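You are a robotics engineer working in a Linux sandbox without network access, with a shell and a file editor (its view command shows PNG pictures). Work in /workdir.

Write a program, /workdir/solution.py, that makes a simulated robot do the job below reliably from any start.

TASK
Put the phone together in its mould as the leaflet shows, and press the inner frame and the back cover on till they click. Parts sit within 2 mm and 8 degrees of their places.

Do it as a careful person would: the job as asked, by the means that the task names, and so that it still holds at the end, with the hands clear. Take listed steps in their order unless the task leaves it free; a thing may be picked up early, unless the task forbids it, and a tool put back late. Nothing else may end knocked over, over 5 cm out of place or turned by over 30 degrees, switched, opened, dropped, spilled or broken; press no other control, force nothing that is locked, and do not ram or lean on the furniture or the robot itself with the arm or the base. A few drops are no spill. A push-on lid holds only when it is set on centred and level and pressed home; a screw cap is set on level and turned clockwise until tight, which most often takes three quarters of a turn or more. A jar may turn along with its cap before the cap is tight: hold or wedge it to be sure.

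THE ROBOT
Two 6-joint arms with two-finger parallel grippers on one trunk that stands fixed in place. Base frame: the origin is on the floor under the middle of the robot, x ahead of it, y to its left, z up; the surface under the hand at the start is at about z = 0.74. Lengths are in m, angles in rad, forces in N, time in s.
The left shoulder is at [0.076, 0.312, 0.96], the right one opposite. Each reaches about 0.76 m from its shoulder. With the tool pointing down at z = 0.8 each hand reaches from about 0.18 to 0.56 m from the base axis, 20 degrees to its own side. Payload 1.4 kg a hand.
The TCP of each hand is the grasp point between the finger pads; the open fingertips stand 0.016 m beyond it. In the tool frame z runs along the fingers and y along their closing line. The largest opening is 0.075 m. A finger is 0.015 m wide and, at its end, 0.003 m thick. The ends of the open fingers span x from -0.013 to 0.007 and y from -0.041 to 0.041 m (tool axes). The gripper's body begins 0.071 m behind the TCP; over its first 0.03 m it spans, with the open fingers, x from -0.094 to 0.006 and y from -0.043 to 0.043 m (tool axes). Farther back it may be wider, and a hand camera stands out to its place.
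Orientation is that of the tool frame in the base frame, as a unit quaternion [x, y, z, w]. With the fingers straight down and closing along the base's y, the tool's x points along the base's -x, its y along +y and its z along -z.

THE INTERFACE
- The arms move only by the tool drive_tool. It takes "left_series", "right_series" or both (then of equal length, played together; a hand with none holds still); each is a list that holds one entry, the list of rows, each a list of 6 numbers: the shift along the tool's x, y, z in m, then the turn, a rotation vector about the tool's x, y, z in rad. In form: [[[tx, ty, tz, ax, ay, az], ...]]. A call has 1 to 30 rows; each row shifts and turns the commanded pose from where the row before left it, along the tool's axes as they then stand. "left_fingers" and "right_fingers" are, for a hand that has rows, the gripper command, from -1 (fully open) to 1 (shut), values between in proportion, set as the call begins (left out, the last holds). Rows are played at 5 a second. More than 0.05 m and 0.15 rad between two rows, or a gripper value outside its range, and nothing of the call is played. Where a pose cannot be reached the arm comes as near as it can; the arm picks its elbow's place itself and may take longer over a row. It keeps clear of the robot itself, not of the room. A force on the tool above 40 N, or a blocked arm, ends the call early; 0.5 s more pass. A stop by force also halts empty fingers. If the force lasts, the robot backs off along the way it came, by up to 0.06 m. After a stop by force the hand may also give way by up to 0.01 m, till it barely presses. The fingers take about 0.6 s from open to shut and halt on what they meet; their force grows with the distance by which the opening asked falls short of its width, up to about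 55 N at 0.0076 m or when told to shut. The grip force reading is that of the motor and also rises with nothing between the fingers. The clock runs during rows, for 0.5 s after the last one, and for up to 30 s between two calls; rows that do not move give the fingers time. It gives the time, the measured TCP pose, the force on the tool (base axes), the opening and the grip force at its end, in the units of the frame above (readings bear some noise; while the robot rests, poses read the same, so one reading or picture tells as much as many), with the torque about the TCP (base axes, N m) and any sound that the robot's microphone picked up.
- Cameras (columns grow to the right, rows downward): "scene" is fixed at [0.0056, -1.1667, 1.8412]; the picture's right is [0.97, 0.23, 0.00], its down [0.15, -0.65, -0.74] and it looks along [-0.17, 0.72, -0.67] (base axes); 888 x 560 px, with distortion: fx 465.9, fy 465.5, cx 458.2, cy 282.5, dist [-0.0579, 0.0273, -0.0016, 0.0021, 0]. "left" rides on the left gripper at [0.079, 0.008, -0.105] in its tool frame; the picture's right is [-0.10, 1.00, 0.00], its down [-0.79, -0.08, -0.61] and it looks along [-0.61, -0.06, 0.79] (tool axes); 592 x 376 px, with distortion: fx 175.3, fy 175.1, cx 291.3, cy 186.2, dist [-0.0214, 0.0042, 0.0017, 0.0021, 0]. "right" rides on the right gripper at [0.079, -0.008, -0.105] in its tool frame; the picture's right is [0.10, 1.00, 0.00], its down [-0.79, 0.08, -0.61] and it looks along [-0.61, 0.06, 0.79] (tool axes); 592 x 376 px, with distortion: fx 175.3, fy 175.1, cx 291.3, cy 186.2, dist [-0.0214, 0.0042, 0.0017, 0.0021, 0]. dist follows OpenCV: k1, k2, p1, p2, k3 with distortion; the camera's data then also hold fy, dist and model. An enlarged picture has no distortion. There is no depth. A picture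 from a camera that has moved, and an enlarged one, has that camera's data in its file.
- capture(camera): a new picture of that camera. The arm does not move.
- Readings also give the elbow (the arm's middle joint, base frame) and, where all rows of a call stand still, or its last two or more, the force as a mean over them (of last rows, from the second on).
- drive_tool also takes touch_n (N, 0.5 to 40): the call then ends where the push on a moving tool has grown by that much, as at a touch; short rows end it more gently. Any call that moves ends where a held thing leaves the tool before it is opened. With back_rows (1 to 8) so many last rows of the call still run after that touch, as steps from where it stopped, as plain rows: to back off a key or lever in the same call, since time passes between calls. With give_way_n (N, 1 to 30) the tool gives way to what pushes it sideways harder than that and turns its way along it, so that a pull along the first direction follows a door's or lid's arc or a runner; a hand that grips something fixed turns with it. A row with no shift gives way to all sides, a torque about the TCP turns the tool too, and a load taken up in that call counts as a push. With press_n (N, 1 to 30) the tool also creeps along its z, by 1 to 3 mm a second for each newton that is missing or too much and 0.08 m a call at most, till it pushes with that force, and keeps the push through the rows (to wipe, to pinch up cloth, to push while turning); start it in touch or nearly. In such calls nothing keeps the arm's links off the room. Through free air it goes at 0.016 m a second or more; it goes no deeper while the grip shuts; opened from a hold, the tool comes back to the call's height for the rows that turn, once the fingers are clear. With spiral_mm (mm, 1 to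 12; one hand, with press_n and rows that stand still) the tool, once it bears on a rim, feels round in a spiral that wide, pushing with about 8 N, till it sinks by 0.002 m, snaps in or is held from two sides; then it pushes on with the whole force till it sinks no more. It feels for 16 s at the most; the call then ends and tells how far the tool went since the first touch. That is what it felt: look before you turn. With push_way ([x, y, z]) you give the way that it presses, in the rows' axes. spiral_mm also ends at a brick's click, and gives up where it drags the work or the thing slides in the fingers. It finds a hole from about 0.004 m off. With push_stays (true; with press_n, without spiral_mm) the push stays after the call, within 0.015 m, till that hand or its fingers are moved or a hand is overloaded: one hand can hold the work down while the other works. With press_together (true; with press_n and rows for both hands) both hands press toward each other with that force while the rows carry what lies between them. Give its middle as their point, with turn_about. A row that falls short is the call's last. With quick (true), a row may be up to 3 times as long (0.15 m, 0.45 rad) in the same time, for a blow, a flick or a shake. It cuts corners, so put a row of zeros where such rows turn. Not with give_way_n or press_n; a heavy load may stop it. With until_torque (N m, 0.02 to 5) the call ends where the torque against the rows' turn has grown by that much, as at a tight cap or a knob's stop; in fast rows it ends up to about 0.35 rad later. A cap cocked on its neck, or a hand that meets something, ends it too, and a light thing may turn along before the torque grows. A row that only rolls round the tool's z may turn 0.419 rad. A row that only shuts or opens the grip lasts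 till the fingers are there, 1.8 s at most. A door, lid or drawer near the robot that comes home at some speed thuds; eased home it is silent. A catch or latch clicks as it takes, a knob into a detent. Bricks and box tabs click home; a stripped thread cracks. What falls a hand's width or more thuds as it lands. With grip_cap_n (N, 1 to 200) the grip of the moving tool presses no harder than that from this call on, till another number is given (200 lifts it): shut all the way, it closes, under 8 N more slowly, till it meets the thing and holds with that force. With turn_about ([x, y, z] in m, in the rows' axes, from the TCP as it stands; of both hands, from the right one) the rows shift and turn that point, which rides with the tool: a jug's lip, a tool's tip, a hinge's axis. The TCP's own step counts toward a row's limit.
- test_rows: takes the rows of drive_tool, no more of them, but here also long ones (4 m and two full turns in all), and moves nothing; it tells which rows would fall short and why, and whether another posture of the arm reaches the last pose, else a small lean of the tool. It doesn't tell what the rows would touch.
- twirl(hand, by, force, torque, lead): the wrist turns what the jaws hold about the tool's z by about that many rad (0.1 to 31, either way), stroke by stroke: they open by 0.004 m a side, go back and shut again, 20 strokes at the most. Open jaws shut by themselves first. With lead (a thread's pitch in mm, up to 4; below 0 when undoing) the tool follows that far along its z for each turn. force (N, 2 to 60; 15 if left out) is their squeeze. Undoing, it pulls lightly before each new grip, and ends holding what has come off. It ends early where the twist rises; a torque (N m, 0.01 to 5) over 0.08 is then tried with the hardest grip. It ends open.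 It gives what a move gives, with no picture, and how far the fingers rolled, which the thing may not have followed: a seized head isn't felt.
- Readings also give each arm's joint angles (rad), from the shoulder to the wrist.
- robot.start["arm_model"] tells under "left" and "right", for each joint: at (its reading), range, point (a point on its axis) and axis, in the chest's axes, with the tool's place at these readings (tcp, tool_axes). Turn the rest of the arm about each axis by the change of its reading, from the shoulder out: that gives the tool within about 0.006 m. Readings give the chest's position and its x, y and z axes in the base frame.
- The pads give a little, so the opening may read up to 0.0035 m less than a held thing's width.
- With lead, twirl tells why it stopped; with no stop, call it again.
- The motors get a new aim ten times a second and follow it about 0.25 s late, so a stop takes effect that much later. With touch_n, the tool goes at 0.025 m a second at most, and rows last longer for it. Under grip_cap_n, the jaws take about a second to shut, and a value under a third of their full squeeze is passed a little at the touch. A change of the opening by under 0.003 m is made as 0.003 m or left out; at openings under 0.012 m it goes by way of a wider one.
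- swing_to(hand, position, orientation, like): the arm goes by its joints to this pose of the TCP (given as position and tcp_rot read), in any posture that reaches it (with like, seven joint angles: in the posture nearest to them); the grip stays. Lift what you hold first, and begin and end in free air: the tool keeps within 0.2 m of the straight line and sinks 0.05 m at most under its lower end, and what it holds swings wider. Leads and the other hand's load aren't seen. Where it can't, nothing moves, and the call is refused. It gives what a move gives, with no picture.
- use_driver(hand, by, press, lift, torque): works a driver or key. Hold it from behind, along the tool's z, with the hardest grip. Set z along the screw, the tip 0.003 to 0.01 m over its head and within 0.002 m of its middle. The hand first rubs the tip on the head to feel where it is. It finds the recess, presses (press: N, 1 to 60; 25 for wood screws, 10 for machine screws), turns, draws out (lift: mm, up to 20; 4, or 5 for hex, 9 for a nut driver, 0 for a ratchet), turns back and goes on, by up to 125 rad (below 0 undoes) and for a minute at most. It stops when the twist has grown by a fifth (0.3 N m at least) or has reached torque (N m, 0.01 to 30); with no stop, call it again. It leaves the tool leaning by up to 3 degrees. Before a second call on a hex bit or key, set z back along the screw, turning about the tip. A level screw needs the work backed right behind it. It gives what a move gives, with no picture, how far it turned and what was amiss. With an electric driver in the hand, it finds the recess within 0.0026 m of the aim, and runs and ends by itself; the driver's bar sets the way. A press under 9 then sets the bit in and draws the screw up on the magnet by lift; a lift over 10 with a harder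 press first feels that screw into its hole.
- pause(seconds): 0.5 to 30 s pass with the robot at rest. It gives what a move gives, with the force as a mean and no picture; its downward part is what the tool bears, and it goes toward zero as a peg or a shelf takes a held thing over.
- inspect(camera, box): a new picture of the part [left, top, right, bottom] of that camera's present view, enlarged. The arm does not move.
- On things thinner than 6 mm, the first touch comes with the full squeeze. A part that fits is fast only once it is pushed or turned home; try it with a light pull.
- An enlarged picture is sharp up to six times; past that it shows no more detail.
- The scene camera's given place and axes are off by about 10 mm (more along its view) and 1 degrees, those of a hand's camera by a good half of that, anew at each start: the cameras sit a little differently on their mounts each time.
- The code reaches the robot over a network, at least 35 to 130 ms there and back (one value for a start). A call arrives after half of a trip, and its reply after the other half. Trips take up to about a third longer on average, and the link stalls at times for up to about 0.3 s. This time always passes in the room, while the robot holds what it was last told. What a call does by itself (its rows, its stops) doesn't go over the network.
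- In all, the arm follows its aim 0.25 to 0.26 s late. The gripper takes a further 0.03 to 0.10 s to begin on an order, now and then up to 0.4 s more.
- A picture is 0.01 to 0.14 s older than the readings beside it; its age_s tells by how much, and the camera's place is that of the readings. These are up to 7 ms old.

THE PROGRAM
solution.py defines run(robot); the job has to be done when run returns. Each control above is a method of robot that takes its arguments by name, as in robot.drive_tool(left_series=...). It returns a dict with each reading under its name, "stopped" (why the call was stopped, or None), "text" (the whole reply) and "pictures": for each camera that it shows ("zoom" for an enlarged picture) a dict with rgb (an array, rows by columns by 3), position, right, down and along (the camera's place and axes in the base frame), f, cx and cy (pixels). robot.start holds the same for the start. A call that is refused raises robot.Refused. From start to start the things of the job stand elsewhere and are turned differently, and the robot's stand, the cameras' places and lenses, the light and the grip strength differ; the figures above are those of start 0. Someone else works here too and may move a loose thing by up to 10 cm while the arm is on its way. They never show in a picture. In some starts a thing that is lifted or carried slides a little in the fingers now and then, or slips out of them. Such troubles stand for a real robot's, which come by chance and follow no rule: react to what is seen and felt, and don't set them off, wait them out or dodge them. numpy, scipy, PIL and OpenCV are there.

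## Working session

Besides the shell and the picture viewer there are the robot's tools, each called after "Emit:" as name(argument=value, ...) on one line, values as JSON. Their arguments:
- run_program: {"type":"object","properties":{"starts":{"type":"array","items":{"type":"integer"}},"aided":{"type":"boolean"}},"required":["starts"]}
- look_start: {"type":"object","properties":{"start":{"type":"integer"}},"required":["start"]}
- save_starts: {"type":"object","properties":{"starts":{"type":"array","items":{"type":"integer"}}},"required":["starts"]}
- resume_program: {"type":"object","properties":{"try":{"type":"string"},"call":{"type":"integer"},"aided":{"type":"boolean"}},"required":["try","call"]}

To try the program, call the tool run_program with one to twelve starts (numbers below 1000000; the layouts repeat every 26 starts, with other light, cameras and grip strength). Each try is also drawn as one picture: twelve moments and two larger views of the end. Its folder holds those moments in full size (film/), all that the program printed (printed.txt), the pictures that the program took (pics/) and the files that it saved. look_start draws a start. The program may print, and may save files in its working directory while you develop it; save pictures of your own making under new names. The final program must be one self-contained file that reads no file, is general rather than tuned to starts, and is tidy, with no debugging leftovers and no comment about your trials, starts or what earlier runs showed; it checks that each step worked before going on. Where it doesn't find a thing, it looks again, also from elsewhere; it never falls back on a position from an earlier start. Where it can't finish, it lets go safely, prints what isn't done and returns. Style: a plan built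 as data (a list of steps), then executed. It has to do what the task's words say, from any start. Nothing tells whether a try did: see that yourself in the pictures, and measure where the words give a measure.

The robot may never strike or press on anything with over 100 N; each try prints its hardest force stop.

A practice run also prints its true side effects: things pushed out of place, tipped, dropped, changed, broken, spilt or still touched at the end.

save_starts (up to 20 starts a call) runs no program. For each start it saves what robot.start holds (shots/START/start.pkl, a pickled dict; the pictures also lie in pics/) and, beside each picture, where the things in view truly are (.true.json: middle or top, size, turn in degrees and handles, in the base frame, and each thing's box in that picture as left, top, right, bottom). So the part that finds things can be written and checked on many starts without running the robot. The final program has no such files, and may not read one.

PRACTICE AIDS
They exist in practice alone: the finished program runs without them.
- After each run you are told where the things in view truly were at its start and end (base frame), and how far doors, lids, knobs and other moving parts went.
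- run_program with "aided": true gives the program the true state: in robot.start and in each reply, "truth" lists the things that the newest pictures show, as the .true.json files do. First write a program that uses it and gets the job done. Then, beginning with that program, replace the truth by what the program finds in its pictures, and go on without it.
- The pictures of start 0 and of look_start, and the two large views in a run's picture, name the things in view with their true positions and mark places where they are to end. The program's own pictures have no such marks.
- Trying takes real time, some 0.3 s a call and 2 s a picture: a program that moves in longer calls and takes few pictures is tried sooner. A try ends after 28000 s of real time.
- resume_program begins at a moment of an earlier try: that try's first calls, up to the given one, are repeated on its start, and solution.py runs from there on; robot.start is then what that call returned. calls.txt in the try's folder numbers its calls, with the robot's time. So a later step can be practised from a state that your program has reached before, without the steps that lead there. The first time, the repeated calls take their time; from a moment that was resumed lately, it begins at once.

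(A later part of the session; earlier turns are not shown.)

```bash
cd /workdir; cat src/20_models.py src/30_kin.py
```

```text
# ---------------------------------------------------------------- the phone

TABLE, MAT, PEDESTAL, FLOOR, RIB_TOP, RIM_TOP, GUIDE_TOP = -13.0, -10.0, -3.2, 2.0, 3.8, 4.5, 10.0
PLAY = 0.3
BLUE, METAL, BLACK = (15, 75, 170), (150, 158, 172), (36, 38, 44)
CORNERS = list(itertools.product((-1, 1), repeat=2))


@dataclass(eq=False)
class Part:
    """A part's frame has its origin in the middle of its underside."""
    name: str
    size: tuple
    place: tuple
    paint: list
    marks: Edges           # the edges that show against any ground
    outline: Edges = None  # those that its pocket hides
    symmetry: int = 1      # how many of its turns look alike; 0 for all
    ribs: str = ""         # the sides on which its pocket's rib stands free
    holds: list = None     # what it can be taken by, the best first: x, y, length, width, the fingertips' height, top
    bulk: tuple = None     # where it has its full height: x, y, length, width
    top: tuple = None      # a point on which it can be pushed
    proud: float = 0.0     # how far it stands above its place till it is pressed on
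    hover: float = 2.2     # how far above its place it is let go, if the fingers have room
    shy: tuple = (0, 0)    # the side of its place on which it is least likely to catch on something

    def __post_init__(self):
        self.holds = self.holds or [(0, 0, *self.size[:2], 0.7, self.size[2])]
        self.top = self.top or (0, 0, self.size[2])
        self.edges, self.small = self.marks + self.outline if self.outline else self.marks, max(self.size) < 20
        self.seat, self.solid = flat(*self.place), block(*(self.bulk or (0, 0, *self.size[:2])), 0, self.size[2])

    def box(self, margin=0.0):
        w, h = np.array(self.size[:2]) / 2 + margin
        return np.r_[area(-w, w, -h, h, 0, 2), area(-w, w, -h, h, self.size[2], 2)]


def logic_board():
    shields = [patch(-2.9, 13, *span, [(0, 3.5)], ANY) for span in ((4.6, 16.4), (-17.4, 1.4))]
    plugs = [patch(-13.5, -11.75, *span, [(0, 2.55)], WARM, 0.5, sides="NSE") for span in ((7.5, 14.65), (-4.55, 2.65))]
    return Part("logic board", (30, 39, 3.5), (45, -11, FLOOR),
                [((45, 95, 65), area(-13, -5, -18, 18, 1)), (METAL, area(-1, 11, -15, 14, 3))],
                join(shields + plugs), rect(0, 0, 30, 39, [(0, 0.5), (0, 1.3)], GREEN, 2),
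                ribs="NE", holds=[(0, 0, 30, 39, 0.2, 1.3)], bulk=(5, -0.5, 16, 34), top=(3, -4, 3.5))


def charging_board():
    marks = (patch(-11.9, -0.75, 5.05, 10.95, [(0, 1.4), (0, 3.9)], DARK, step=0.7, sides="NSE")
             + patch(-12, -5.2, -11.9, -4.35, [(0, 1.4), (0, 3.9)], ANY, 1.5, 0.7, "NSE"))
    return Part("charging board", (24, 28, 4), (-59, 16.5, FLOOR),
                [((190, 140, 50), area(1, 10, -12, 12, 1)), (BLACK, area(-10, -2, 6.5, 9.5, 4, 2))],
                marks, rect(0, 0, 24, 28, [(0, 0.5), (0, 1.2)], WARM, 2, 1),
                ribs="S", holds=[(0, 0, 24, 28, 0.2, 1.3)], bulk=(-6.5, -0.6, 11, 23), top=(3, 0, 1.3))


def camera(name, width, height, can, lens, x, y, ribs):
    marks = (disc(0, 0, lens, [(0, can + 0.2), (0, height)], DARK, 32)
             + rect(0, 0, width - 0.2, width - 0.2, [(0, can)], ANY, step=width / 14))
    return Part(name, (width, width, height), (x, y, FLOOR),
                [(BLACK, ring(0.58 * lens, 0.58 * lens, height, 3)), (METAL, ring(0.78 * width, 0.78 * width, can, 2))],
                marks, symmetry=4, ribs=ribs, holds=[(0, 0, width, width, can / 5 - 0.1, can)])


def sounder(name, size, height, plate, x, y):
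    return Part(name, (*size, height), (x, y, FLOOR),
                [(BLACK, ring(*np.add(size, plate) / 2, height)), (METAL, ring(*np.multiply(plate, 0.6), height, 3))],
                rect(0, 0, *plate, [(0, height)], BRIGHT, 1.3, sum(plate) / 35),
                rect(0, 0, *size, [(0, 0.4), (0, height - 0.4)], DARK, 1.2, sum(size) / 30), symmetry=2, ribs="N")


def motor():
    return Part("motor", (10, 10, 4), (-59, -4.7, FLOOR), [((145, 35, 35), area(-2, 2, -2, 2, 4))],
                disc(0, 0, 7.6, [(0, 4)], RED, 32) + disc(0, 0, 10.05, [(0, 3.55)], ANY, 32), symmetry=0, ribs="EW")


def battery():
    marks = patch(-5.37, 25, -22.5, -13.44, [(0, 3.95)], BRIGHT) + rect(33, 9, 4, 36, [(0, 4)], WARM, 0, 1, "W")
    outline = (rect(-2, 0, 66, 55.6, [(0, 0.3), (0, 3.7)], DARK, 2, 2, "NSW")
               + rect(33, 0, 4, 56, [(0, 0), (0, 4)], WARM, 2, 2, "E"))
    return Part("battery", (70, 56, 4), (-8, 0, FLOOR),
                [(BLACK, area(-31, 27, -9, 24, 4)), ((190, 165, 50), area(33, 33, 0, 25, 4))], marks, outline)


def inner_frame():
    contacts = [rect(x, y, 3.25, 2.3, [(0, 4.5)], WARM, 0.5, 1) for x in (-67.85, -49.9, 67.55) for y in (-5.8, -25.8)]
    outline = (rect(0, 0, 149.1, 67.5, [(0, 1.4), (0, 3.95), (-0.7, 4.3)], DARK, 9, 3)
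               + rect(-7.5, 0, 73.4, 64.9, [(0, 4), (0, 4.1)], WARM, 7, 3, "EW", True))
    return Part("inner frame", (150, 68, 4.5), (0, 0, 3.5),
                [((42, 48, 90), np.r_[area(-71, -48, 0, 28, 4.5), area(31, 70, 5, 9, 4.5)]),
                 ((105, 112, 150), area(38, 55, -21, -2, 4.5))],
                join(contacts) + patch(34.65, 58.7, -24.85, 1.17, [(0, 4.5)], BRIGHT), outline,
                holds=[(0, 0, 150, 68, 0.8, 4.5), (51.9, 0, 45.4, 20, 0.8, 4.5)], top=(35, 5, 4.5), proud=1.3, hover=4.2,
                shy=(-0.7, -0.7))


def back_cover():
    marks = (patch(34.67, 72.4, 9.68, 30.4, [(0, 1.5), (0, 3.4)], ANY, 4.5)
             + disc(45, 21, 9, [(0, 3.6)], BRIGHT) + disc(63.5, 21, 12.15, [(0, 3.6)], BRIGHT)
             + rect(0, 0, 150, 68, [(0, 0), (0, 1.5)], WARM, 9, 2.5))
    return Part("back cover", (150, 68, 1.5), (0, 0, 7.5),
                [((200, 105, 60), area(-68, 68, -28, 4, 1.5, 5)), (BLACK, area(53, 55, 12, 29, 3.4, 3))], marks,
                holds=[(0, 0, 150, 68, -1.2, 1.5), (53.5, 20, 36, 20.7, 1.8, 3.5)], proud=1.3)


LOUDSPEAKER = sounder("loudspeaker", (24, 19), 4.4, (15.05, 13.5), -59, -21.5)
INNER_PARTS = [
    logic_board(), charging_board(),
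    camera("large camera", 15, 5.4, 3.85, 11.95, 63.5, 21, "SW"),
    camera("small camera", 11, 5.05, 3.6, 8.3, 45, 21, "NSEW"),
    sounder("earpiece", (8.5, 15), 4, (5.35, 10.55), 67.5, -21),
    camera("selfie camera", 8, 4.1, 2.9, 5.45, 67.5, -3.5, "NS"),
    motor(), LOUDSPEAKER, battery(),
]
FRAME, COVER = LIDS = [inner_frame(), back_cover()]
PARTS = INNER_PARTS + LIDS
GUIDES = [solid for a, b in CORNERS for solid in (block(69 * a, 37.3 * b, 24.6, 6, 0, GUIDE_TOP),
                                                  block(78.3 * a, 28.8 * b, 6, 23, 0, GUIDE_TOP))]
WALLS = ([block(0, 0, 184, 102, MAT, 0), block(0, 0, 150, 68, 0, RIB_TOP)]
         + [block(0, 33 * side, 150, 2, 0, RIM_TOP) for side in (-1, 1)]
         + [block(74 * side, 0, 2, 68, 0, RIM_TOP) for side in (-1, 1)])
GROUND = [block(0, 0, 480, 270, TABLE, MAT), block(0, 0, 4000, 4000, TABLE - 20, TABLE)]


def guide_edges():
    wall, found = [(0, 0), (0, GUIDE_TOP)], []
    for a, b in CORNERS:
        found += [line((58 * a, 40.3 * b), (79 * a, 40.3 * b), (0, b), wall, DARK, 2),
                  line((81.3 * a, 18.5 * b), (81.3 * a, 38 * b), (a, 0), wall, DARK, 2),
                  line((56.7 * a, 37.3 * b), (56.7 * a, 39.5 * b), (-a, 0), wall, DARK, 1),
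                  line((78.3 * a, 17.4 * b), (80.5 * a, 17.4 * b), (0, -b), wall, DARK, 1)]
    return join(found)


def chassis_edges(filled):
    """The edges that the chassis shows with these parts in it."""
    found = [rect(-8, 16 * side, 60, 9, [(0, FLOOR + 0.05)], BRIGHT, step=2) for side in (-1, 1)]
    found.append(rect(0, 0, 150, 68, [(0, 0), (0, RIM_TOP - 0.8), (-0.7, RIM_TOP - 0.1)], DARK, trim=20, step=2.5))
    for part in INNER_PARTS:
        box = (*part.place[:2], part.size[0] + 2 * PLAY, part.size[1] + 2 * PLAY)
        step = 1.2 + part.size[0] / 40
        if part not in filled:
            found.append(rect(*box, [(0, FLOOR), (0, FLOOR + 1.3), (-0.6, RIB_TOP)], DARK, 1.2, step, hole=True))
        if part.ribs:
            found.append(rect(*box, [(1, FLOOR), (1, RIB_TOP)], DARK, 0.5, step, part.ribs))
    return join(found)


PLATE = rect(0, 0, 184, 102, [(-0.87, -0.2), (-0.1, -0.97)], WARM, trim=8, step=2.5)
MOULD = PLATE + guide_edges()
PLATE_PAINT = [(METAL, ring(172, 92, 0)), (BLUE, ring(205, 122, MAT))]
MAT_EDGE = rect(0, 0, 479.8, 269.7, [(0, -11.9), (0, -10.7)], COOL, trim=10, step=3)
RULER = edges(np.c_[np.linspace(-220, 220, 89), np.full(89, -126)], np.tile((1, 0), (89, 1)), [(0, MAT - 0.1)], STROKE)
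MAT_PAINT = [(BLUE, ring(440, 230, MAT, 7)), (BLUE, ring(360, 160, MAT))]


# ---------------------------------------------------------------- the hand, in the tool's frame

TIP, FRONT, WIDEST = 16.0, 5.05, 75.0
DOWN = pose(turn=(0, np.pi, 0))
# Cross-sections of a finger: z, the x of its back, its thickness.
FINGER = np.array([(TIP, -6.52, 2.69), (-11.7, -29.7, 7.53), (-30, -45, 14.95), (-71, -80, 32)])


def finger_corners(opening, side, section):
    z, back, thickness = FINGER[section]
    pad = opening / 2 + 0.13
    return np.array([(x, side * y, z) for x in (FRONT, back) for y in (pad, pad + thickness)])


def finger_edges(opening):
    found = []
    for side in (-1, 1):
        tip, knee, root = (finger_corners(opening, side, k) for k in range(3))
        outward = np.array([0.0, side, 0])
        found += [ridge(tip[1], knee[1], outward, 20), ridge(knee[1], root[1], outward, 20),
                  ridge(tip[0], tip[1], np.array([0.5, 0, 1]), 6),
                  ridge(tip[0], tip[2], -outward, 10), ridge(tip[2], knee[2], -outward, 20)]
    return join(found)


def finger_points(closed, opened):
    """Points of the space that the fingers' ends sweep between two openings."""
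    points = []
    for z in TIP - np.array([0, 1.5, 3, 5, 8, 12, 20]):
        back, thickness = (np.interp(-z, -FINGER[:, 0], FINGER[:, k]) for k in (1, 2))
        points.append(area(back, FRONT, closed / 2, opened / 2 + thickness, z, 5))
    return np.concatenate(points + [p * (1, -1, 1) for p in points])


def hand_solids(opening):
    fingers = [hull(np.r_[finger_corners(opening, side, k), finger_corners(opening, side, k + 1)])
               for side in (-1, 1) for k in range(3)]
    return fingers + [block(-44, 0, 100, 90, -200, -71)]


def camera_mount(side):
    s = 1 if side == "right" else -1
    return from_axes([[0.0967 * s, 0.9953, 0], [-0.7871, 0.0768 * s, -0.6121], [-0.6092, 0.0588 * s, 0.7908]],
                     (79, -7.4 * s, -104.75))


# ---------------------------------------------------------------- kinematics

class Chain:
    """The six joints of an arm, as its readings describe them."""
    JOINTS = [0, 1, 3, 4, 5, 6]

    def __init__(self, start, side):
        model = start["arm_model"][side]
        chest = pose(1000 * np.array(start["chest position"]))
        self.zero = np.array(model["at"])[self.JOINTS]
        self.low, self.high = np.array(model["range"])[self.JOINTS].T
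        self.points = carry(chest, 1000 * np.array(model["point"])[self.JOINTS])
        self.axes = unit(np.array(model["axis"])[self.JOINTS])
        self.tool = chest @ from_axes(model["tool_axes"], 1000 * np.array(model["tcp"]))

    def links(self, q):
        T, frames = np.eye(4), []
        for point, axis, angle in zip(self.points, self.axes, q - self.zero):
            step = pose(turn=axis * angle)
            step[:3, 3] = point - step[:3, :3] @ point
            T = T @ step
            frames.append(T)
        return np.array(frames)

    def forward(self, q):
        return self.links(q)[-1] @ self.tool

    def with_slopes(self, q):
        """The tool's pose, and its shift and turn (base axes) for each joint."""
        frames = self.links(q)
        T = frames[-1] @ self.tool
        axes = np.einsum("nij,nj->ni", frames[:, :3, :3], self.axes)
        points = np.einsum("nij,nj->ni", frames[:, :3, :3], self.points) + frames[:, :3, 3]
        return T, np.r_[np.cross(axes, T[:3, 3] - points).T, axes.T]

    def guess(self, T):
        """A posture with the elbow up from which to solve for T."""
        out = T[:2, 3] - self.points[0, :2]
        bearing, way = np.arctan2(out[1], out[0]), np.sign(self.axes[0, 2])
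        return np.array([bearing * way, 0.9, 1.2, 1.0, np.pi / 2, wrap(bearing - yaw_of(T) - np.pi) * way])

    def solve(self, goal, q=None):
        """Joint angles for a tool pose, or None if it is out of reach."""
        q = self.guess(goal) if q is None else np.array(q, float)
        weights = np.array([1, 1, 1, 200, 200, 200])
        for _ in range(25):
            T, slopes = self.with_slopes(q)
            turn = cv2.Rodrigues(goal[:3, :3] @ T[:3, :3].T)[0].ravel()
            miss = np.r_[goal[:3, 3] - T[:3, 3], turn] * weights
            if np.abs(miss).max() < 0.005:
                return q
            slopes = slopes * weights[:, None]
            step = np.linalg.solve(slopes.T @ slopes + np.eye(6), slopes.T @ miss)
            q = q + step / max(1, np.abs(step).max() / 0.4)
        return None

    def room(self, q):
        """How far (rad) a posture is from the joints' ends and from a stretched elbow."""
        return -1.0 if q is None else min((q - self.low).min(), (self.high - q).min(), q[2] - 0.3)


class Errors:
    """The way in which an arm's true pose in the work frame differs from its readings: the joints' offsets,
    their sag under the arm's weight, the camera's skew about the fingertips, and the work frame's place."""
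    OFFSET, SAG, SKEW, WORK = slice(0, 6), slice(6, 12), slice(12, 14), slice(14, 18)
    DOUBT = np.r_[[1.2 * DEG] * 5, 4 * DEG, [0.8 * DEG] * 6, [0.5 * DEG] * 2, 20, 20, 3, 5 * DEG]
    BACKLASH = np.array([0.1, 0.05, 0.05, 0.05, 0.05, 0.05]) * DEG

    def __init__(self, chain, work):
        self.chain, self.work, self.last = chain, work, None
        self.x = np.zeros(len(self.DOUBT))

    def frame(self, x=None):
        return self.work @ flat(*(self.x if x is None else x)[self.WORK])

    def offsets(self, q, x):
        return x[self.OFFSET] + x[self.SAG] * self.chain.with_slopes(q)[1][2] / 400

    def skew(self, x):
        return about(np.eye(4), (0, 0, TIP), (*x[self.SKEW], 0))

    def tool(self, q, x=None):
        x = self.x if x is None else x
        return inv(self.frame(x)) @ self.chain.forward(q + self.offsets(q, x)) @ self.skew(x)

    def posture(self, T):
        """The joint readings at which the tool truly has the pose T, or None."""
        true = self.chain.solve(self.frame() @ T @ inv(self.skew(self.x)))
        if true is None:
            return None
        return true - self.offsets(true - self.offsets(true, self.x), self.x)

    def drift(self, q):
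        """How far the errors may have changed on the way since the last sighting."""
        way = np.zeros(6) if self.last is None else np.abs(q - self.last)
        self.last = q
        return np.r_[self.BACKLASH + 0.25 * DEG * np.sqrt(way + 0.3 * way.max()), np.zeros(len(self.x) - 6)]


class Belief:
    """One Kalman filter for the errors of the arms and the poses of the things on the bench."""

    def __init__(self):
        self.P, self.slots, self.poses = np.zeros((0, 0)), {}, {}

    def reset(self, member, doubt):
        if member not in self.slots:
            self.slots[member] = slice(len(self.P), len(self.P) + len(doubt))
            self.P = np.pad(self.P, (0, len(doubt)))
        self.P[self.slots[member]] = self.P[:, self.slots[member]] = 0
        self.blur(member, doubt)

    def blur(self, member, doubt):
        self.P[self.slots[member], self.slots[member]] += covariance(doubt)

    def put(self, thing, T, doubt):
        self.poses[thing] = T
        self.reset(thing, doubt)

    def expect(self, arm, thing):
        """The covariance of a thing's pose as seen from an arm's tool."""
        def seen(x):
            return inv(arm.errors.tool(arm.q, x)) @ self.poses[thing]
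        x = arm.errors.x
        back, self.H = inv(seen(x)), np.zeros((6, len(self.P)))
        self.H[:, self.slots[arm]] = np.array([twist(back @ seen(x + e)) for e in 1e-5 * np.eye(len(x))]).T / 1e-5
        self.H[:, self.slots[thing]] = np.eye(6)
        return self.H @ self.P @ self.H.T

    def learn(self, arm, thing, seen, doubt):
        """Takes in the thing's pose as seen from the tool, and the doubt to which the expected one has shrunk."""
        before = self.H @ self.P @ self.H.T
        gain = self.P @ self.H.T @ np.linalg.inv(before)
        for _ in range(3):
            change = gain @ twist(inv(self.poses[thing]) @ arm.tool @ seen)
            for member, slot in self.slots.items():
                if member in self.poses:
                    self.poses[member] = self.poses[member] @ pose(*change[slot].reshape(2, 3))
                else:
                    member.errors.x = member.errors.x + change[slot]
        self.P = self.P - gain @ (before - doubt) @ gain.T
        self.P = (self.P + self.P.T) / 2
```

```bash
cd /workdir; cat src/40_arm.py; cat dev/m8.py
```

```text
# ---------------------------------------------------------------- one arm with its camera

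class Trouble(Exception):
    """A step has not gone as it should; the text tells how."""


class Setback(Trouble):
    """The inner frame or the back cover has to come off again."""


class Arm:
    """Moves by joint angles. A joint sticks till its aim leads it by its slack, and comes to rest a little by chance."""
    STIFFNESS = np.array([80, 80, 80, 10, 10, 10]) * 1000.0    # N mm / rad
    SLACK = np.array([0.33, 1.0, 0.44, 0.56, 0.56, 0.38]) * DEG
    ROW = np.array([1000, 1000, 1000, 1, 1, 1])

    def __init__(self, robot, side, work):
        self.robot, self.side = robot, side
        self.chain = Chain(robot.start, side)
        self.errors = Errors(self.chain, work)
        self.mount, self.lens = camera_mount(side), robot.start["pictures"][side]
        self.clicks, self.sighted = 0, False
        self.read(robot.start)
        self.take_aim()

    # -- readings

    def read(self, reply):
        """Takes the joint angles that agree best with the rounded readings of the angles and the pose."""
        angles = np.array(reply[self.side + "_joint angles"])[Chain.JOINTS]
        T, slopes = self.chain.with_slopes(angles)
        turn = Rotation.from_quat(reply[self.side + "_tcp_rot"]) * Rotation.from_matrix(T[:3, :3].T)
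        miss = np.r_[1000 * np.array(reply[self.side + "_position"]) - T[:3, 3], turn.as_rotvec(), np.zeros(6)]
        noise = np.repeat([0.1, 0.0007, 0.0006], [3, 3, 6])
        self.q = angles + np.linalg.lstsq(np.r_[slopes, np.eye(6)] / noise[:, None], miss / noise, rcond=None)[0]
        self.opening = 1000 * reply[self.side + "_grip_width"]
        self.listen(reply)

    def listen(self, reply):
        """Counts the catches that have snapped in, less those that have popped out."""
        heard = str(reply.get("heard"))
        self.clicks += heard.count("snap") - heard.count("pop")

    @property
    def tool(self):
        return self.errors.tool(self.q)

    @property
    def tip(self):
        return carry(self.tool, (0, 0, TIP))

    def room(self, T):
        return self.chain.room(self.errors.posture(T))

    def strain(self, T):
        """How awkward a pose is: the straighter the elbow, the less sure is the hand."""
        q = self.errors.posture(T)
        room = self.chain.room(q)
        return np.inf if room < 0.03 else 3 / (q[2] - 0.2) + 50 * max(0.85 - q[2], 0) + 10 * max(0.15 - room, 0)

    def within_reach(self, T):
        """The pose T, leaning outward about the fingertips as far as it takes to be in reach."""
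        tip = carry(T, (0, 0, TIP))
        out = tip - carry(inv(self.errors.frame()), self.chain.points[0])
        axis = unit(np.cross(out, (0, 0, 1)))
        leaning = (about(T, tip, axis * tilt) for tilt in np.arange(0, 40, 1.5) * DEG)
        return next((S for S in leaning if self.room(S) > 0), T)

    # -- moving

    def take_aim(self):
        """Sets the commanded pose afresh, to where the arm is; rows only add to it."""
        self.command = T = self.chain.forward(self.q)
        self.bias, self.bias_doubt = np.zeros(6), 2.0
        self.read(self.robot.swing_to(hand=self.side, position=(T[:3, 3] / 1000).tolist(),
                                      orientation=Rotation.from_matrix(T[:3, :3]).as_quat().tolist(),
                                      like=np.insert(self.q, 2, 0).tolist()))

    def play(self, rows, **options):
        for first in range(0, len(rows), 30):
            reply = self.robot.drive_tool(**{self.side + "_series": [rows[first:first + 30]]}, **options)
            self.read(reply)
            if reply["stopped"]:
                self.take_aim()
                raise Trouble(f"the {self.side} arm was stopped: {reply['stopped']}")

    def drive(self, aims):
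        """Plays aims for the joints. The rows are rounded as the robot rounds them, so that they add up exactly."""
        rows = []
        for aim in aims:
            target = self.chain.forward(aim)
            whole = twist(inv(self.command) @ target)
            for left in range(int(max(np.linalg.norm(whole[:3]) / 45, np.linalg.norm(whole[3:]) / 0.14)) + 1, 0, -1):
                row = (twist(inv(self.command) @ target) / left / self.ROW).round(4)
                self.command = self.command @ pose(*(row * self.ROW).reshape(2, 3))
                rows.append(row.tolist())
        self.play(rows)

    def follow(self, postures, free=True):
        """Leads the joints through postures and leaves their aims in the middle of their slack.
        A move that ends in free air also tells what bias the aims need."""
        here, lead, aims = self.q, np.zeros(6), []
        for q in postures:
            last, lead = lead, np.where(np.abs(q - here) > 1e-5, np.sign(q - here) * self.SLACK, lead)
            aims += [here + lead] * bool((last != lead).any() and np.abs(q - here).max() < 2 * DEG) + [q + lead]
            here = q
        self.bias_doubt += 0.02 + 2 * np.abs(here - self.q).max()
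        self.drive(np.array(aims + [here + lead, here]) + self.bias)
        if free and np.abs(here - self.q).max() > 3 * DEG:
            self.take_aim()
        elif free:
            self.bias_doubt /= 1 + self.bias_doubt
            self.bias = np.clip(self.bias + self.bias_doubt * (here - self.q), -1.5 * DEG, 1.5 * DEG)

    def posture(self, T):
        q = self.errors.posture(T)
        if self.chain.room(q) < -0.1:
            raise Trouble(f"the {self.side} arm cannot reach {T[:3, 3].round()}")
        return q

    def path(self, start, goal, step, arch=0.0):
        """Postures from one to another, with the tool's height changing evenly, but for an arch over the way."""
        ends = [self.chain.forward(q) for q in (start, goal)]
        change = twist(inv(ends[0]) @ ends[1])
        count = int(max(np.linalg.norm(change[:3]) / step, np.abs(goal - start).max() / 0.11)) + 1
        postures, arch = [], min(arch * np.linalg.norm(change[:3]), 20)
        for share in np.arange(1, count) / count:
            q = start + share * (goal - start)
            T = self.chain.forward(q)
            T[2, 3] = ends[0][2, 3] + share * (ends[1][2, 3] - ends[0][2, 3]) + arch * np.sqrt(np.sin(np.pi * share))
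            level = self.chain.solve(T, q)
            postures.append(q if level is None else level)
        return postures + [goal]

    def go(self, *poses, step=25.0, arch=0.0, free=True):
        """Moves the tool through poses in the work frame."""
        postures = [self.q]
        for T in poses:
            postures += self.path(postures[-1], self.posture(T), step, arch)
        last = postures[-1] - postures[-2]
        ease = [postures[-1] - share * last for share in (0.4, 0.12)] if step > 8 else []
        self.follow(postures[1:-1] + ease + postures[-1:], free)

    def hop(self, T):
        """Comes down on a pose from 8 mm above it, with every joint sliding, always the same way."""
        goal, way = self.posture(T), np.array([0, 0, -0.7, 0, 0.6, 0.5]) * DEG
        slopes = self.chain.with_slopes(goal)[1][:3]
        way[[0, 1, 3]] = np.linalg.solve(slopes[:, [0, 1, 3]], (0, 0, 8) - slopes @ way)
        self.follow([(self.q + goal + way) / 2] + [goal + share * way for share in (1, 1, 0.75, 0.5, 0.25, 0)])

    def push(self, point, forces):
        """From a touch, bears on a point with one force (work frame) after the other. A click skips to the last force."""
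        start, clicks, frame = self.q, self.clicks, self.errors.frame()
        T, slopes = self.chain.with_slopes(start + self.errors.offsets(start, self.errors.x))
        lever, last = carry(frame, point) - T[:3, 3], start
        for index, force in enumerate(np.array(forces) @ frame[:3, :3].T, 1):
            if self.clicks == clicks or index == len(forces):
                aim = start + slopes.T @ np.r_[force, np.cross(lever, force)] / self.STIFFNESS
                self.drive(np.r_[np.linspace(last, aim, 5)[1:], [aim, aim]] + self.bias)
                last = aim

    def fingers(self, opening):
        """Sets the opening. The cap on the grip stays while they open, so that a part gets no last hard squeeze."""
        if abs(opening - self.opening) > 0.5:
            cap = {"grip_cap_n": 200} if opening < self.opening else {}
            self.play([[0] * 6], **{self.side + "_fingers": 1 - 2 * opening / WIDEST}, **cap)

    def grip(self, forces):
        """Shuts the fingers with one force after the other."""
        for force in forces:
            self.play([[0] * 6], **{self.side + "_fingers": 1}, grip_cap_n=force)

    # -- looking

    def picture(self, points, margin=4):
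        """An enlarged picture of points in the camera's frame, as far as they are in view."""
        height, width = self.lens["rgb"].shape[:2]
        size = np.array([width, height])
        uv = (self.lens["cx"], self.lens["cy"]) + self.lens["f"] * points[:, :2] / points[:, 2:].clip(1)
        low, high = (uv.min(0) - margin).clip(0, size), (uv.max(0) + margin).clip(0, size)
        half = size / 2 * np.clip(((high - low) / size).max(), 1 / 6, 1)
        middle = ((low + high) / 2).clip(half, size - half)
        box = np.rint(np.r_[middle - half, middle + half]).astype(int).tolist()
        reply = self.robot.inspect(camera=self.side, box=box)
        self.listen(reply)
        return Picture(reply["pictures"]["zoom"])

    def in_view(self, points):
        """Which points in the camera's frame the picture shows."""
        height, width = self.lens["rgb"].shape[:2]
        return (np.abs(points[:, :2]) * self.lens["f"] < points[:, 2:] * (width / 2, height / 2)).all(1)

    @property
    def solids(self):
        return placed(hand_solids(self.opening), inv(self.mount))

    def calibrate(self):
        """Finds how the camera sits from where it sees the fingers."""
        found = Fit(inv(camera_mount(self.side)), doubt=covariance([5, 5, 5, 0.008, 0.008, 0.008]))
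        for opening in (WIDEST, 36):
            self.fingers(opening)
            model, prior = finger_edges(self.opening), found
            sight = Sight([self.picture(carry(prior.T, model.corners[:, 0]), 20 if opening > 50 else 4)], np.eye(4), [])
            found = sight.seek(model, prior.T, prior.doubt, 1.5)
            if found.share < 0.6:
                return False
        self.mount = inv(found.T)
        return True

from common import *
from v import load,pics
PP={p.name:p for p in PARTS}
def shown(S,T,m,l,me):
    P=carry(T,m.seen_from(carry(inv(T),S.eye)))
    sol=[PP[n].solid@inv(U) for n,U in l['loose'].items() if n!=me]+[PP[n].solid@inv(l['mould']@PP[n].seat) for n in l['fitted']]
    return m[~hidden(P,S.eye,placed(GUIDES,l['mould']),-.3)&~hidden(P,S.eye,sol,.7)]
ims=[]
for a in sys.argv[1:]:
    if '_' in a: L=load(a);continue
    l=L[int(a)];f=l['fits'][0] if l['fits'] else None
    f=[f for f in l['fits'] if f['name']=='mat'][-1]
    S=Sight(pics(l),f['eye']@f['found']['T'],l['solids']);print(a,[round(p.f) for p in S.pictures],S.eye)
    p=S.pictures[0];K=2;im=cv2.resize(p.rgb.astype(np.uint8),None,fx=K,fy=K,interpolation=cv2.INTER_CUBIC)
    for n,m,T in [('mat',MAT_EDGE,np.eye(4)),('mould',MOULD,l['mould'])]+[(n,PP[n].edges,T) for n,T in l['loose'].items()]:
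        m=shown(S,T,m,l,n)
        if not len(m.cues): continue
        g=S.fit(m,T,[3,3,2,.01,.01,.02],narrowing(3),grain=.3);h=S.fit(m,T,[.001]*6,(.6,),grain=.3) if 0 else None
        out=[]
        for pr in S.probes(m,T,2):
            o,c=pr.matches();met=c&(abs(o)<np.maximum(.2*pr.scale,.7))
            for nm,k in (('x',pr.endwise),('y',~pr.endwise)):
                if k.any(): out.append('%s n%d clear%d met%d px%.1f'%(nm,k.sum(),(c&k).sum(),(met&k).sum(),np.median(o[c&k]) if (c&k).any() else 0))
        print('  ',n,'own %.2f/%d'%(g.share,g.count),twist(inv(T)@g.T)*D6,out)
        U=S.T@T;P=m.seen_from(inv(U)[:3,3]);k=~hidden(carry(U,P),np.zeros(3),S.solids)&p.shows(carry(U,P),4)
        if k.any():
            pr=Probe(p,P[k],m[k],U,2);o,c=pr.matches()
            for u,oo,cc,s in zip(p.project(carry(U,P[k])),o,c,pr.scale):
                col=(0,0,0) if not cc else (0,255,0) if abs(oo)<max(.2*s,.7) else (255,0,0) if oo>0 else (255,0,255)
                cv2.circle(im,tuple(np.rint(((u+.5)*K-.5)*16).astype(int).tolist()),26,col,-1,cv2.LINE_AA,4)
    ims.append(im)
sheet(ims,'pics/a.png',2)
```

```bash
cd /workdir; cat src/90_dev.py
```

```text
import pickle, time, traceback, copy, base64, zlib
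np.set_printoptions(precision=2, suppress=True, linewidth=220)
D6 = np.array([1, 1, 1, 1 / DEG, 1 / DEG, 1 / DEG])
LOG, LOOKS, CALLS, FITS, BENCH, PENDING = [], [], [0], [None], [None], []


def show(w):
    if isinstance(w, (float, np.floating)):
        return "%.2f" % w
    if isinstance(w, np.ndarray) and w.shape == (6,):
        return "[" + " ".join("%.2f" % v for v in w * D6) + "]"
    if isinstance(w, (list, tuple)):
        return "(" + " ".join(show(v) for v in w) + ")"
    if isinstance(w, Part):
        return w.name
    return str(w)


def note(*words):
    LOG.append(" ".join(show(w) for w in words))
    with open("log.txt", "a") as f:
        f.write(LOG[-1] + "\n")


def around(cls, name):
    def deco(f):
        if hasattr(cls, name):
            inner = getattr(cls, name)
            setattr(cls, name, functools.wraps(inner)(lambda self, *a, **k: f(lambda: inner(self, *a, **k), self, *a, **k)))
    return deco


@around(Sight, "fit")
def _(call, self, model, *a, **k):
    found = call()
    FITS[0] = (model, found, self.T.copy())
    return found


@around(Sight, "seek")
def _(call, self, model, *a, **k):
    found = call()
    FITS[0] = (model, found, self.T.copy())
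    return found


@around(Bench, "__init__")
def _(call, self, robot):
    BENCH[0] = self
    call()


@around(Bench, "sight")
def _(call, self, *a):
    sight, arm = call(), self.active
    LOOKS.append(dict(T=sight.T.copy(), solids=sight.solids, pictures=[
        dict(f=p.f, cx=p.centre[0], cy=p.centre[1], png=cv2.imencode(".jpg", p.rgb.astype(np.uint8), [cv2.IMWRITE_JPEG_QUALITY, 96, cv2.IMWRITE_JPEG_SAMPLING_FACTOR, cv2.IMWRITE_JPEG_SAMPLING_FACTOR_444])[1]) for p in sight.pictures],
        mount=arm.mount, side=arm.side, opening=arm.opening, q=arm.q, held=self.held and self.held.name, in_hand=self.in_hand,
        fits=[], fitted=[p.name for p in self.fitted], loose={p.name: self.poses[p] for p in self.loose}, call=CALLS[0]))
    return sight


def keep_fit(name, ok=True):
    if FITS[0] and LOOKS:
        model, found, eye = FITS[0]
        LOOKS[-1]["fits"].append(dict(name=name, ok=ok, model={k: v.astype(np.float32) if v.dtype == float else v for k, v in vars(model).items()} if name not in ("mat", "mould") else None,
                                      found=vars(found), eye=eye))


@around(Bench, "observe")
def _(call, self, sight, thing, model, *a, **k):
    FITS[0] = None
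    ok = call()
    if FITS[0]:
        f = FITS[0][1]
        target = isinstance(thing, Part) and len(a) == 4
        if target or not isinstance(thing, Part):
            keep_fit(show(thing), ok)
            name = show(thing)[:3]
            if thing == "mat":
                name = "rul" if (model.cues == STROKE).all() else "mat" if (model.cues == COOL).all() else "all"
            elif thing == "mould" and not (model.cues == WARM).any():
                name = "cha"
            PENDING.append("%s%s %.2f/%d" % ("" if ok else "!", name, f.share, f.count) + (" " + show(twist(self.poses[thing] if ok else f.T)) if target else ""))
        else:
            PENDING.append("+" if ok else "-")
    return ok


@around(Bench, "look")
def _(call, self, *a, **k):
    arm = self.active
    before, mould = arm.tip, self.poses.get("mould")
    PENDING.clear()
    try:
        return call()
    finally:
        moved = np.linalg.norm((self.mould - mould)[:2, 3]) if mould is not None else 0
        if LOOKS:
            LOOKS[-1].update(tool=arm.tool, mould=self.poses.get("mould"))
        note(f"  L{len(LOOKS) - 1}{arm.side[0]} t{NOW[0]:.0f} c{CALLS[0]} tip", arm.tip.round(1), "d", (arm.tip - before).round(1), " ".join(PENDING).replace("+ ", "+").replace("- ", "-"), "MOULD MOVED %.1f" % moved if moved > .4 else "")


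@around(Bench, "acquire")
def _(call, self, arm):
    call()
    note("acquire", arm.side, twist(inv(camera_mount(arm.side)) @ arm.mount), twist(arm.errors.frame()), "c", CALLS[0])


@around(Bench, "spot_mould")
def _(call, self, *a):
    call()
    note("MOULD", self.mould_known, twist(self.mould) if self.mould_known else "")


@around(Bench, "candidates")
def _(call, self, part, *a):
    found = call()
    note("cand", part, [(f.share, *f.T[:3, 3], yaw_of(f.T) / DEG) for f in found[:3]])
    return found


@around(Hands, "choose_grip")
def _(call, self, part, goal):
    t = time.process_time()
    grip = call()
    lean = twist(inv(grip.spot) @ grip.tool @ DOWN) * D6
    elbows = [grip.arm.errors.posture(T @ grip.tool)[2] for T in (self.lying(part), goal)]
    note("PICK", part, grip.arm.side, "spot", twist(grip.spot), "roll/pitch", lean[3:5].round(0), "elbows", elbows, "cost", grip.cost, "cpu", time.process_time() - t, "c", CALLS[0])
    self.dev_grip = (part, grip)
    return grip


@around(Arm, "fingers")
def _(call, self, opening):
    call()
    if abs(self.opening - opening) > 1:
        note("  FINGERS", opening, "got", self.opening, "c", CALLS[0])


@around(Arm, "grip")
def _(call, self, forces):
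    b = BENCH[0]
    part, grip = b.dev_grip
    miss = twist(inv(b.lying(part) @ grip.spot) @ self.tool @ inv(grip.tool) @ grip.spot)
    before = self.tip
    call()
    note("  CLOSED at", miss, "opening", self.opening, "of", grip.width, "kick", (self.tip - before).round(1))


@around(Hands, "let_go")
def _(call, self, spare):
    note("  RELEASE", self.held, twist(inv(self.seat(self.held)) @ self.active.tool @ self.righted()), "spare", spare, "c", CALLS[0])
    before = self.active.tip
    call()
    LOG[-1] += ""
    note("     kick", (self.active.tip - before).round(1))


HOPS = []


@around(Arm, "hop")
def _(call, self, T):
    call()
    tips = pose((0, 0, TIP))
    HOPS.append((CALLS[0], self.side, self.q, self.posture(T), self.bias, (self.tool @ tips - T @ tips)[:3, 3]))


@around(Hands, "home_in")
def _(call, self, *a):
    n = len(HOPS)
    try:
        call()
    finally:
        e = np.array([h[-1] for h in HOPS[n:]]).reshape(-1, 3)
        note("  HOPS", len(e), "first", e[:1].round(1).ravel(), "rms", np.sqrt((e[1:] ** 2).mean(0)).round(1) if len(e) > 1 else "", "bias", str((self.active.bias / DEG).round(1)))


@around(Arm, "push")
def _(call, self, *a):
    c = CALLS[0]
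    call()
    note("  PUSH clicks", self.clicks, "calls", CALLS[0] - c, "tip", self.tip.round(1))


@around(Arm, "take_aim")
def _(call, self):
    note("  AIM", self.side, "c", CALLS[0])
    call()


@around(Hands, "view_of_held")
def _(call, self, sight):
    f = call()
    keep_fit("held")
    note("     held %.2f/%d" % (f.share, f.count), self.active.opening, twist(f.T), "to seat", twist(inv(self.seat(self.held)) @ self.active.tool @ self.in_hand))
    return f


@around(Hands, "see_held")
def _(call, self):
    before = self.in_hand
    call()
    if self.in_hand is not before:
        note("  SLID", twist(inv(before) @ self.in_hand))


@around(Hands, "pick")
def _(call, self, part, goal):
    call()
    grip = self.grip
    note("  IN HAND", twist(inv(grip.spot) @ inv(self.in_hand) @ inv(grip.tool) @ grip.spot))


@around(Hands, "offset")
def _(call, self, part):
    T = call()
    sd = np.sqrt(np.diag(self.belief.P[self.belief.slots[part], self.belief.slots[part]]))
    note("  OFFSET", part, twist(T), "sd z", sd[2], "c", CALLS[0])
    return T


@around(Hands, "coax")
def _(call, self, part, offset):
    note("  COAX", part)
    call()


@around(Hands, "lay")
def _(call, self, part):
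    save_state(self, part.name)
    return call()


@around(Hands, "press")
def _(call, self, part, opening):
    save_state(self, "press " + part.name)
    return call()


@around(Hands, "check")
def _(call, self, *parts):
    save_state(self, "check")
    CHECKING[0] = True
    try:
        return call()
    finally:
        CHECKING[0] = False


CHECKING = [False]


@around(Sight, "seek")
def _(call, self, model, T, *a, **k):
    found = call()
    part = next((p for p in PARTS if p.marks is model), None)
    if CHECKING[0] and part:
        note("     check", part, "%.2f/%d" % (found.share, found.count), twist(inv(T) @ found.T))
    return found


@around(Hands, "nudge")
def _(call, self, part, way):
    save_state(self, "nudge")
    return call()


@around(Hands, "take_off")
def _(call, self, part):
    save_state(self, "take off " + part.name)
    return call()


for step in FILLING + CLOSING + REOPENING:
    step.action = getattr(Hands, step.action.__name__)
NOW = [0]


def trouble_init(self, text):
    Exception.__init__(self, text)
    note("TROUBLE", text, "c", CALLS[0])


Trouble.__init__ = trouble_init


class Counting:
    def __init__(self, robot):
        self.robot, self.start, self.Refused = robot, robot.start, robot.Refused

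    def __getattr__(self, name):
        def call(**arguments):
            CALLS[0] += 1
            reply = getattr(self.robot, name)(**arguments)
            NOW[0] = reply.get("time_s", NOW[0])
            if reply.get("heard"):
                note("  HEARD", reply["heard"], "c", CALLS[0])
            return reply
        return call


def all_parts():
    return {p.name: p for p in INNER_PARTS + [FRAME, COVER]}


class Saver(pickle.Pickler):
    def persistent_id(self, x):
        if isinstance(x, Counting):
            return "robot"
        if isinstance(x, Part):
            return "part:" + x.name
        if isinstance(x, type) and globals().get(x.__name__) is x and x.__module__ == Part.__module__:
            return "class:" + x.__name__


def save_state(bench, tag=""):
    for arm in bench.arms:
        arm.lens = dict(arm.lens, rgb=np.zeros(arm.lens["rgb"].shape[:2] + (0,), np.uint8))
    with open(f"state_{CALLS[0]}.pkl", "wb") as f:
        Saver(f, 2).dump(bench)
    note("STATE", tag, CALLS[0])


def load_state(robot, data, calls):
    import io

    class Loader(pickle.Unpickler):
        def persistent_load(self, x):
            return robot if x == "robot" else all_parts()[x[5:]] if x.startswith("part:") else globals()[x[6:]]
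    CALLS[0] = calls
    BENCH[0] = Loader(io.BytesIO(zlib.decompress(base64.b64decode(data)))).load()
    b = BENCH[0]
    if not hasattr(b, "setbacks"):
        b.setbacks = 0
        b.stands = {p: flat(-(s[0, 3] - s[1, 3]) / 2 * s[0, 0] - (s[2, 3] - s[3, 3]) / 2 * s[2, 0], -(s[0, 3] - s[1, 3]) / 2 * s[0, 1] - (s[2, 3] - s[3, 3]) / 2 * s[2, 1], PEDESTAL, np.arctan2(s[0, 1], s[0, 0])) for p, s in b.stands.items()}
    return b


STATE, plain_run, EXPERIMENT = None, run, None


def run(robot):
    robot = Counting(robot)
    try:
        if STATE:
            EXPERIMENT(load_state(robot, *STATE))
        else:
            plain_run(robot)
    except Exception:
        note(traceback.format_exc())
    finally:
        note("END calls", CALLS[0], "cpu", time.process_time())
        pickle.dump(LOOKS, open("looks.pkl", "wb"))
        pickle.dump(HOPS, open("hops.pkl", "wb"))
        print("\n".join(l[-200:] for l in LOG if l.startswith("Traceback")))
```

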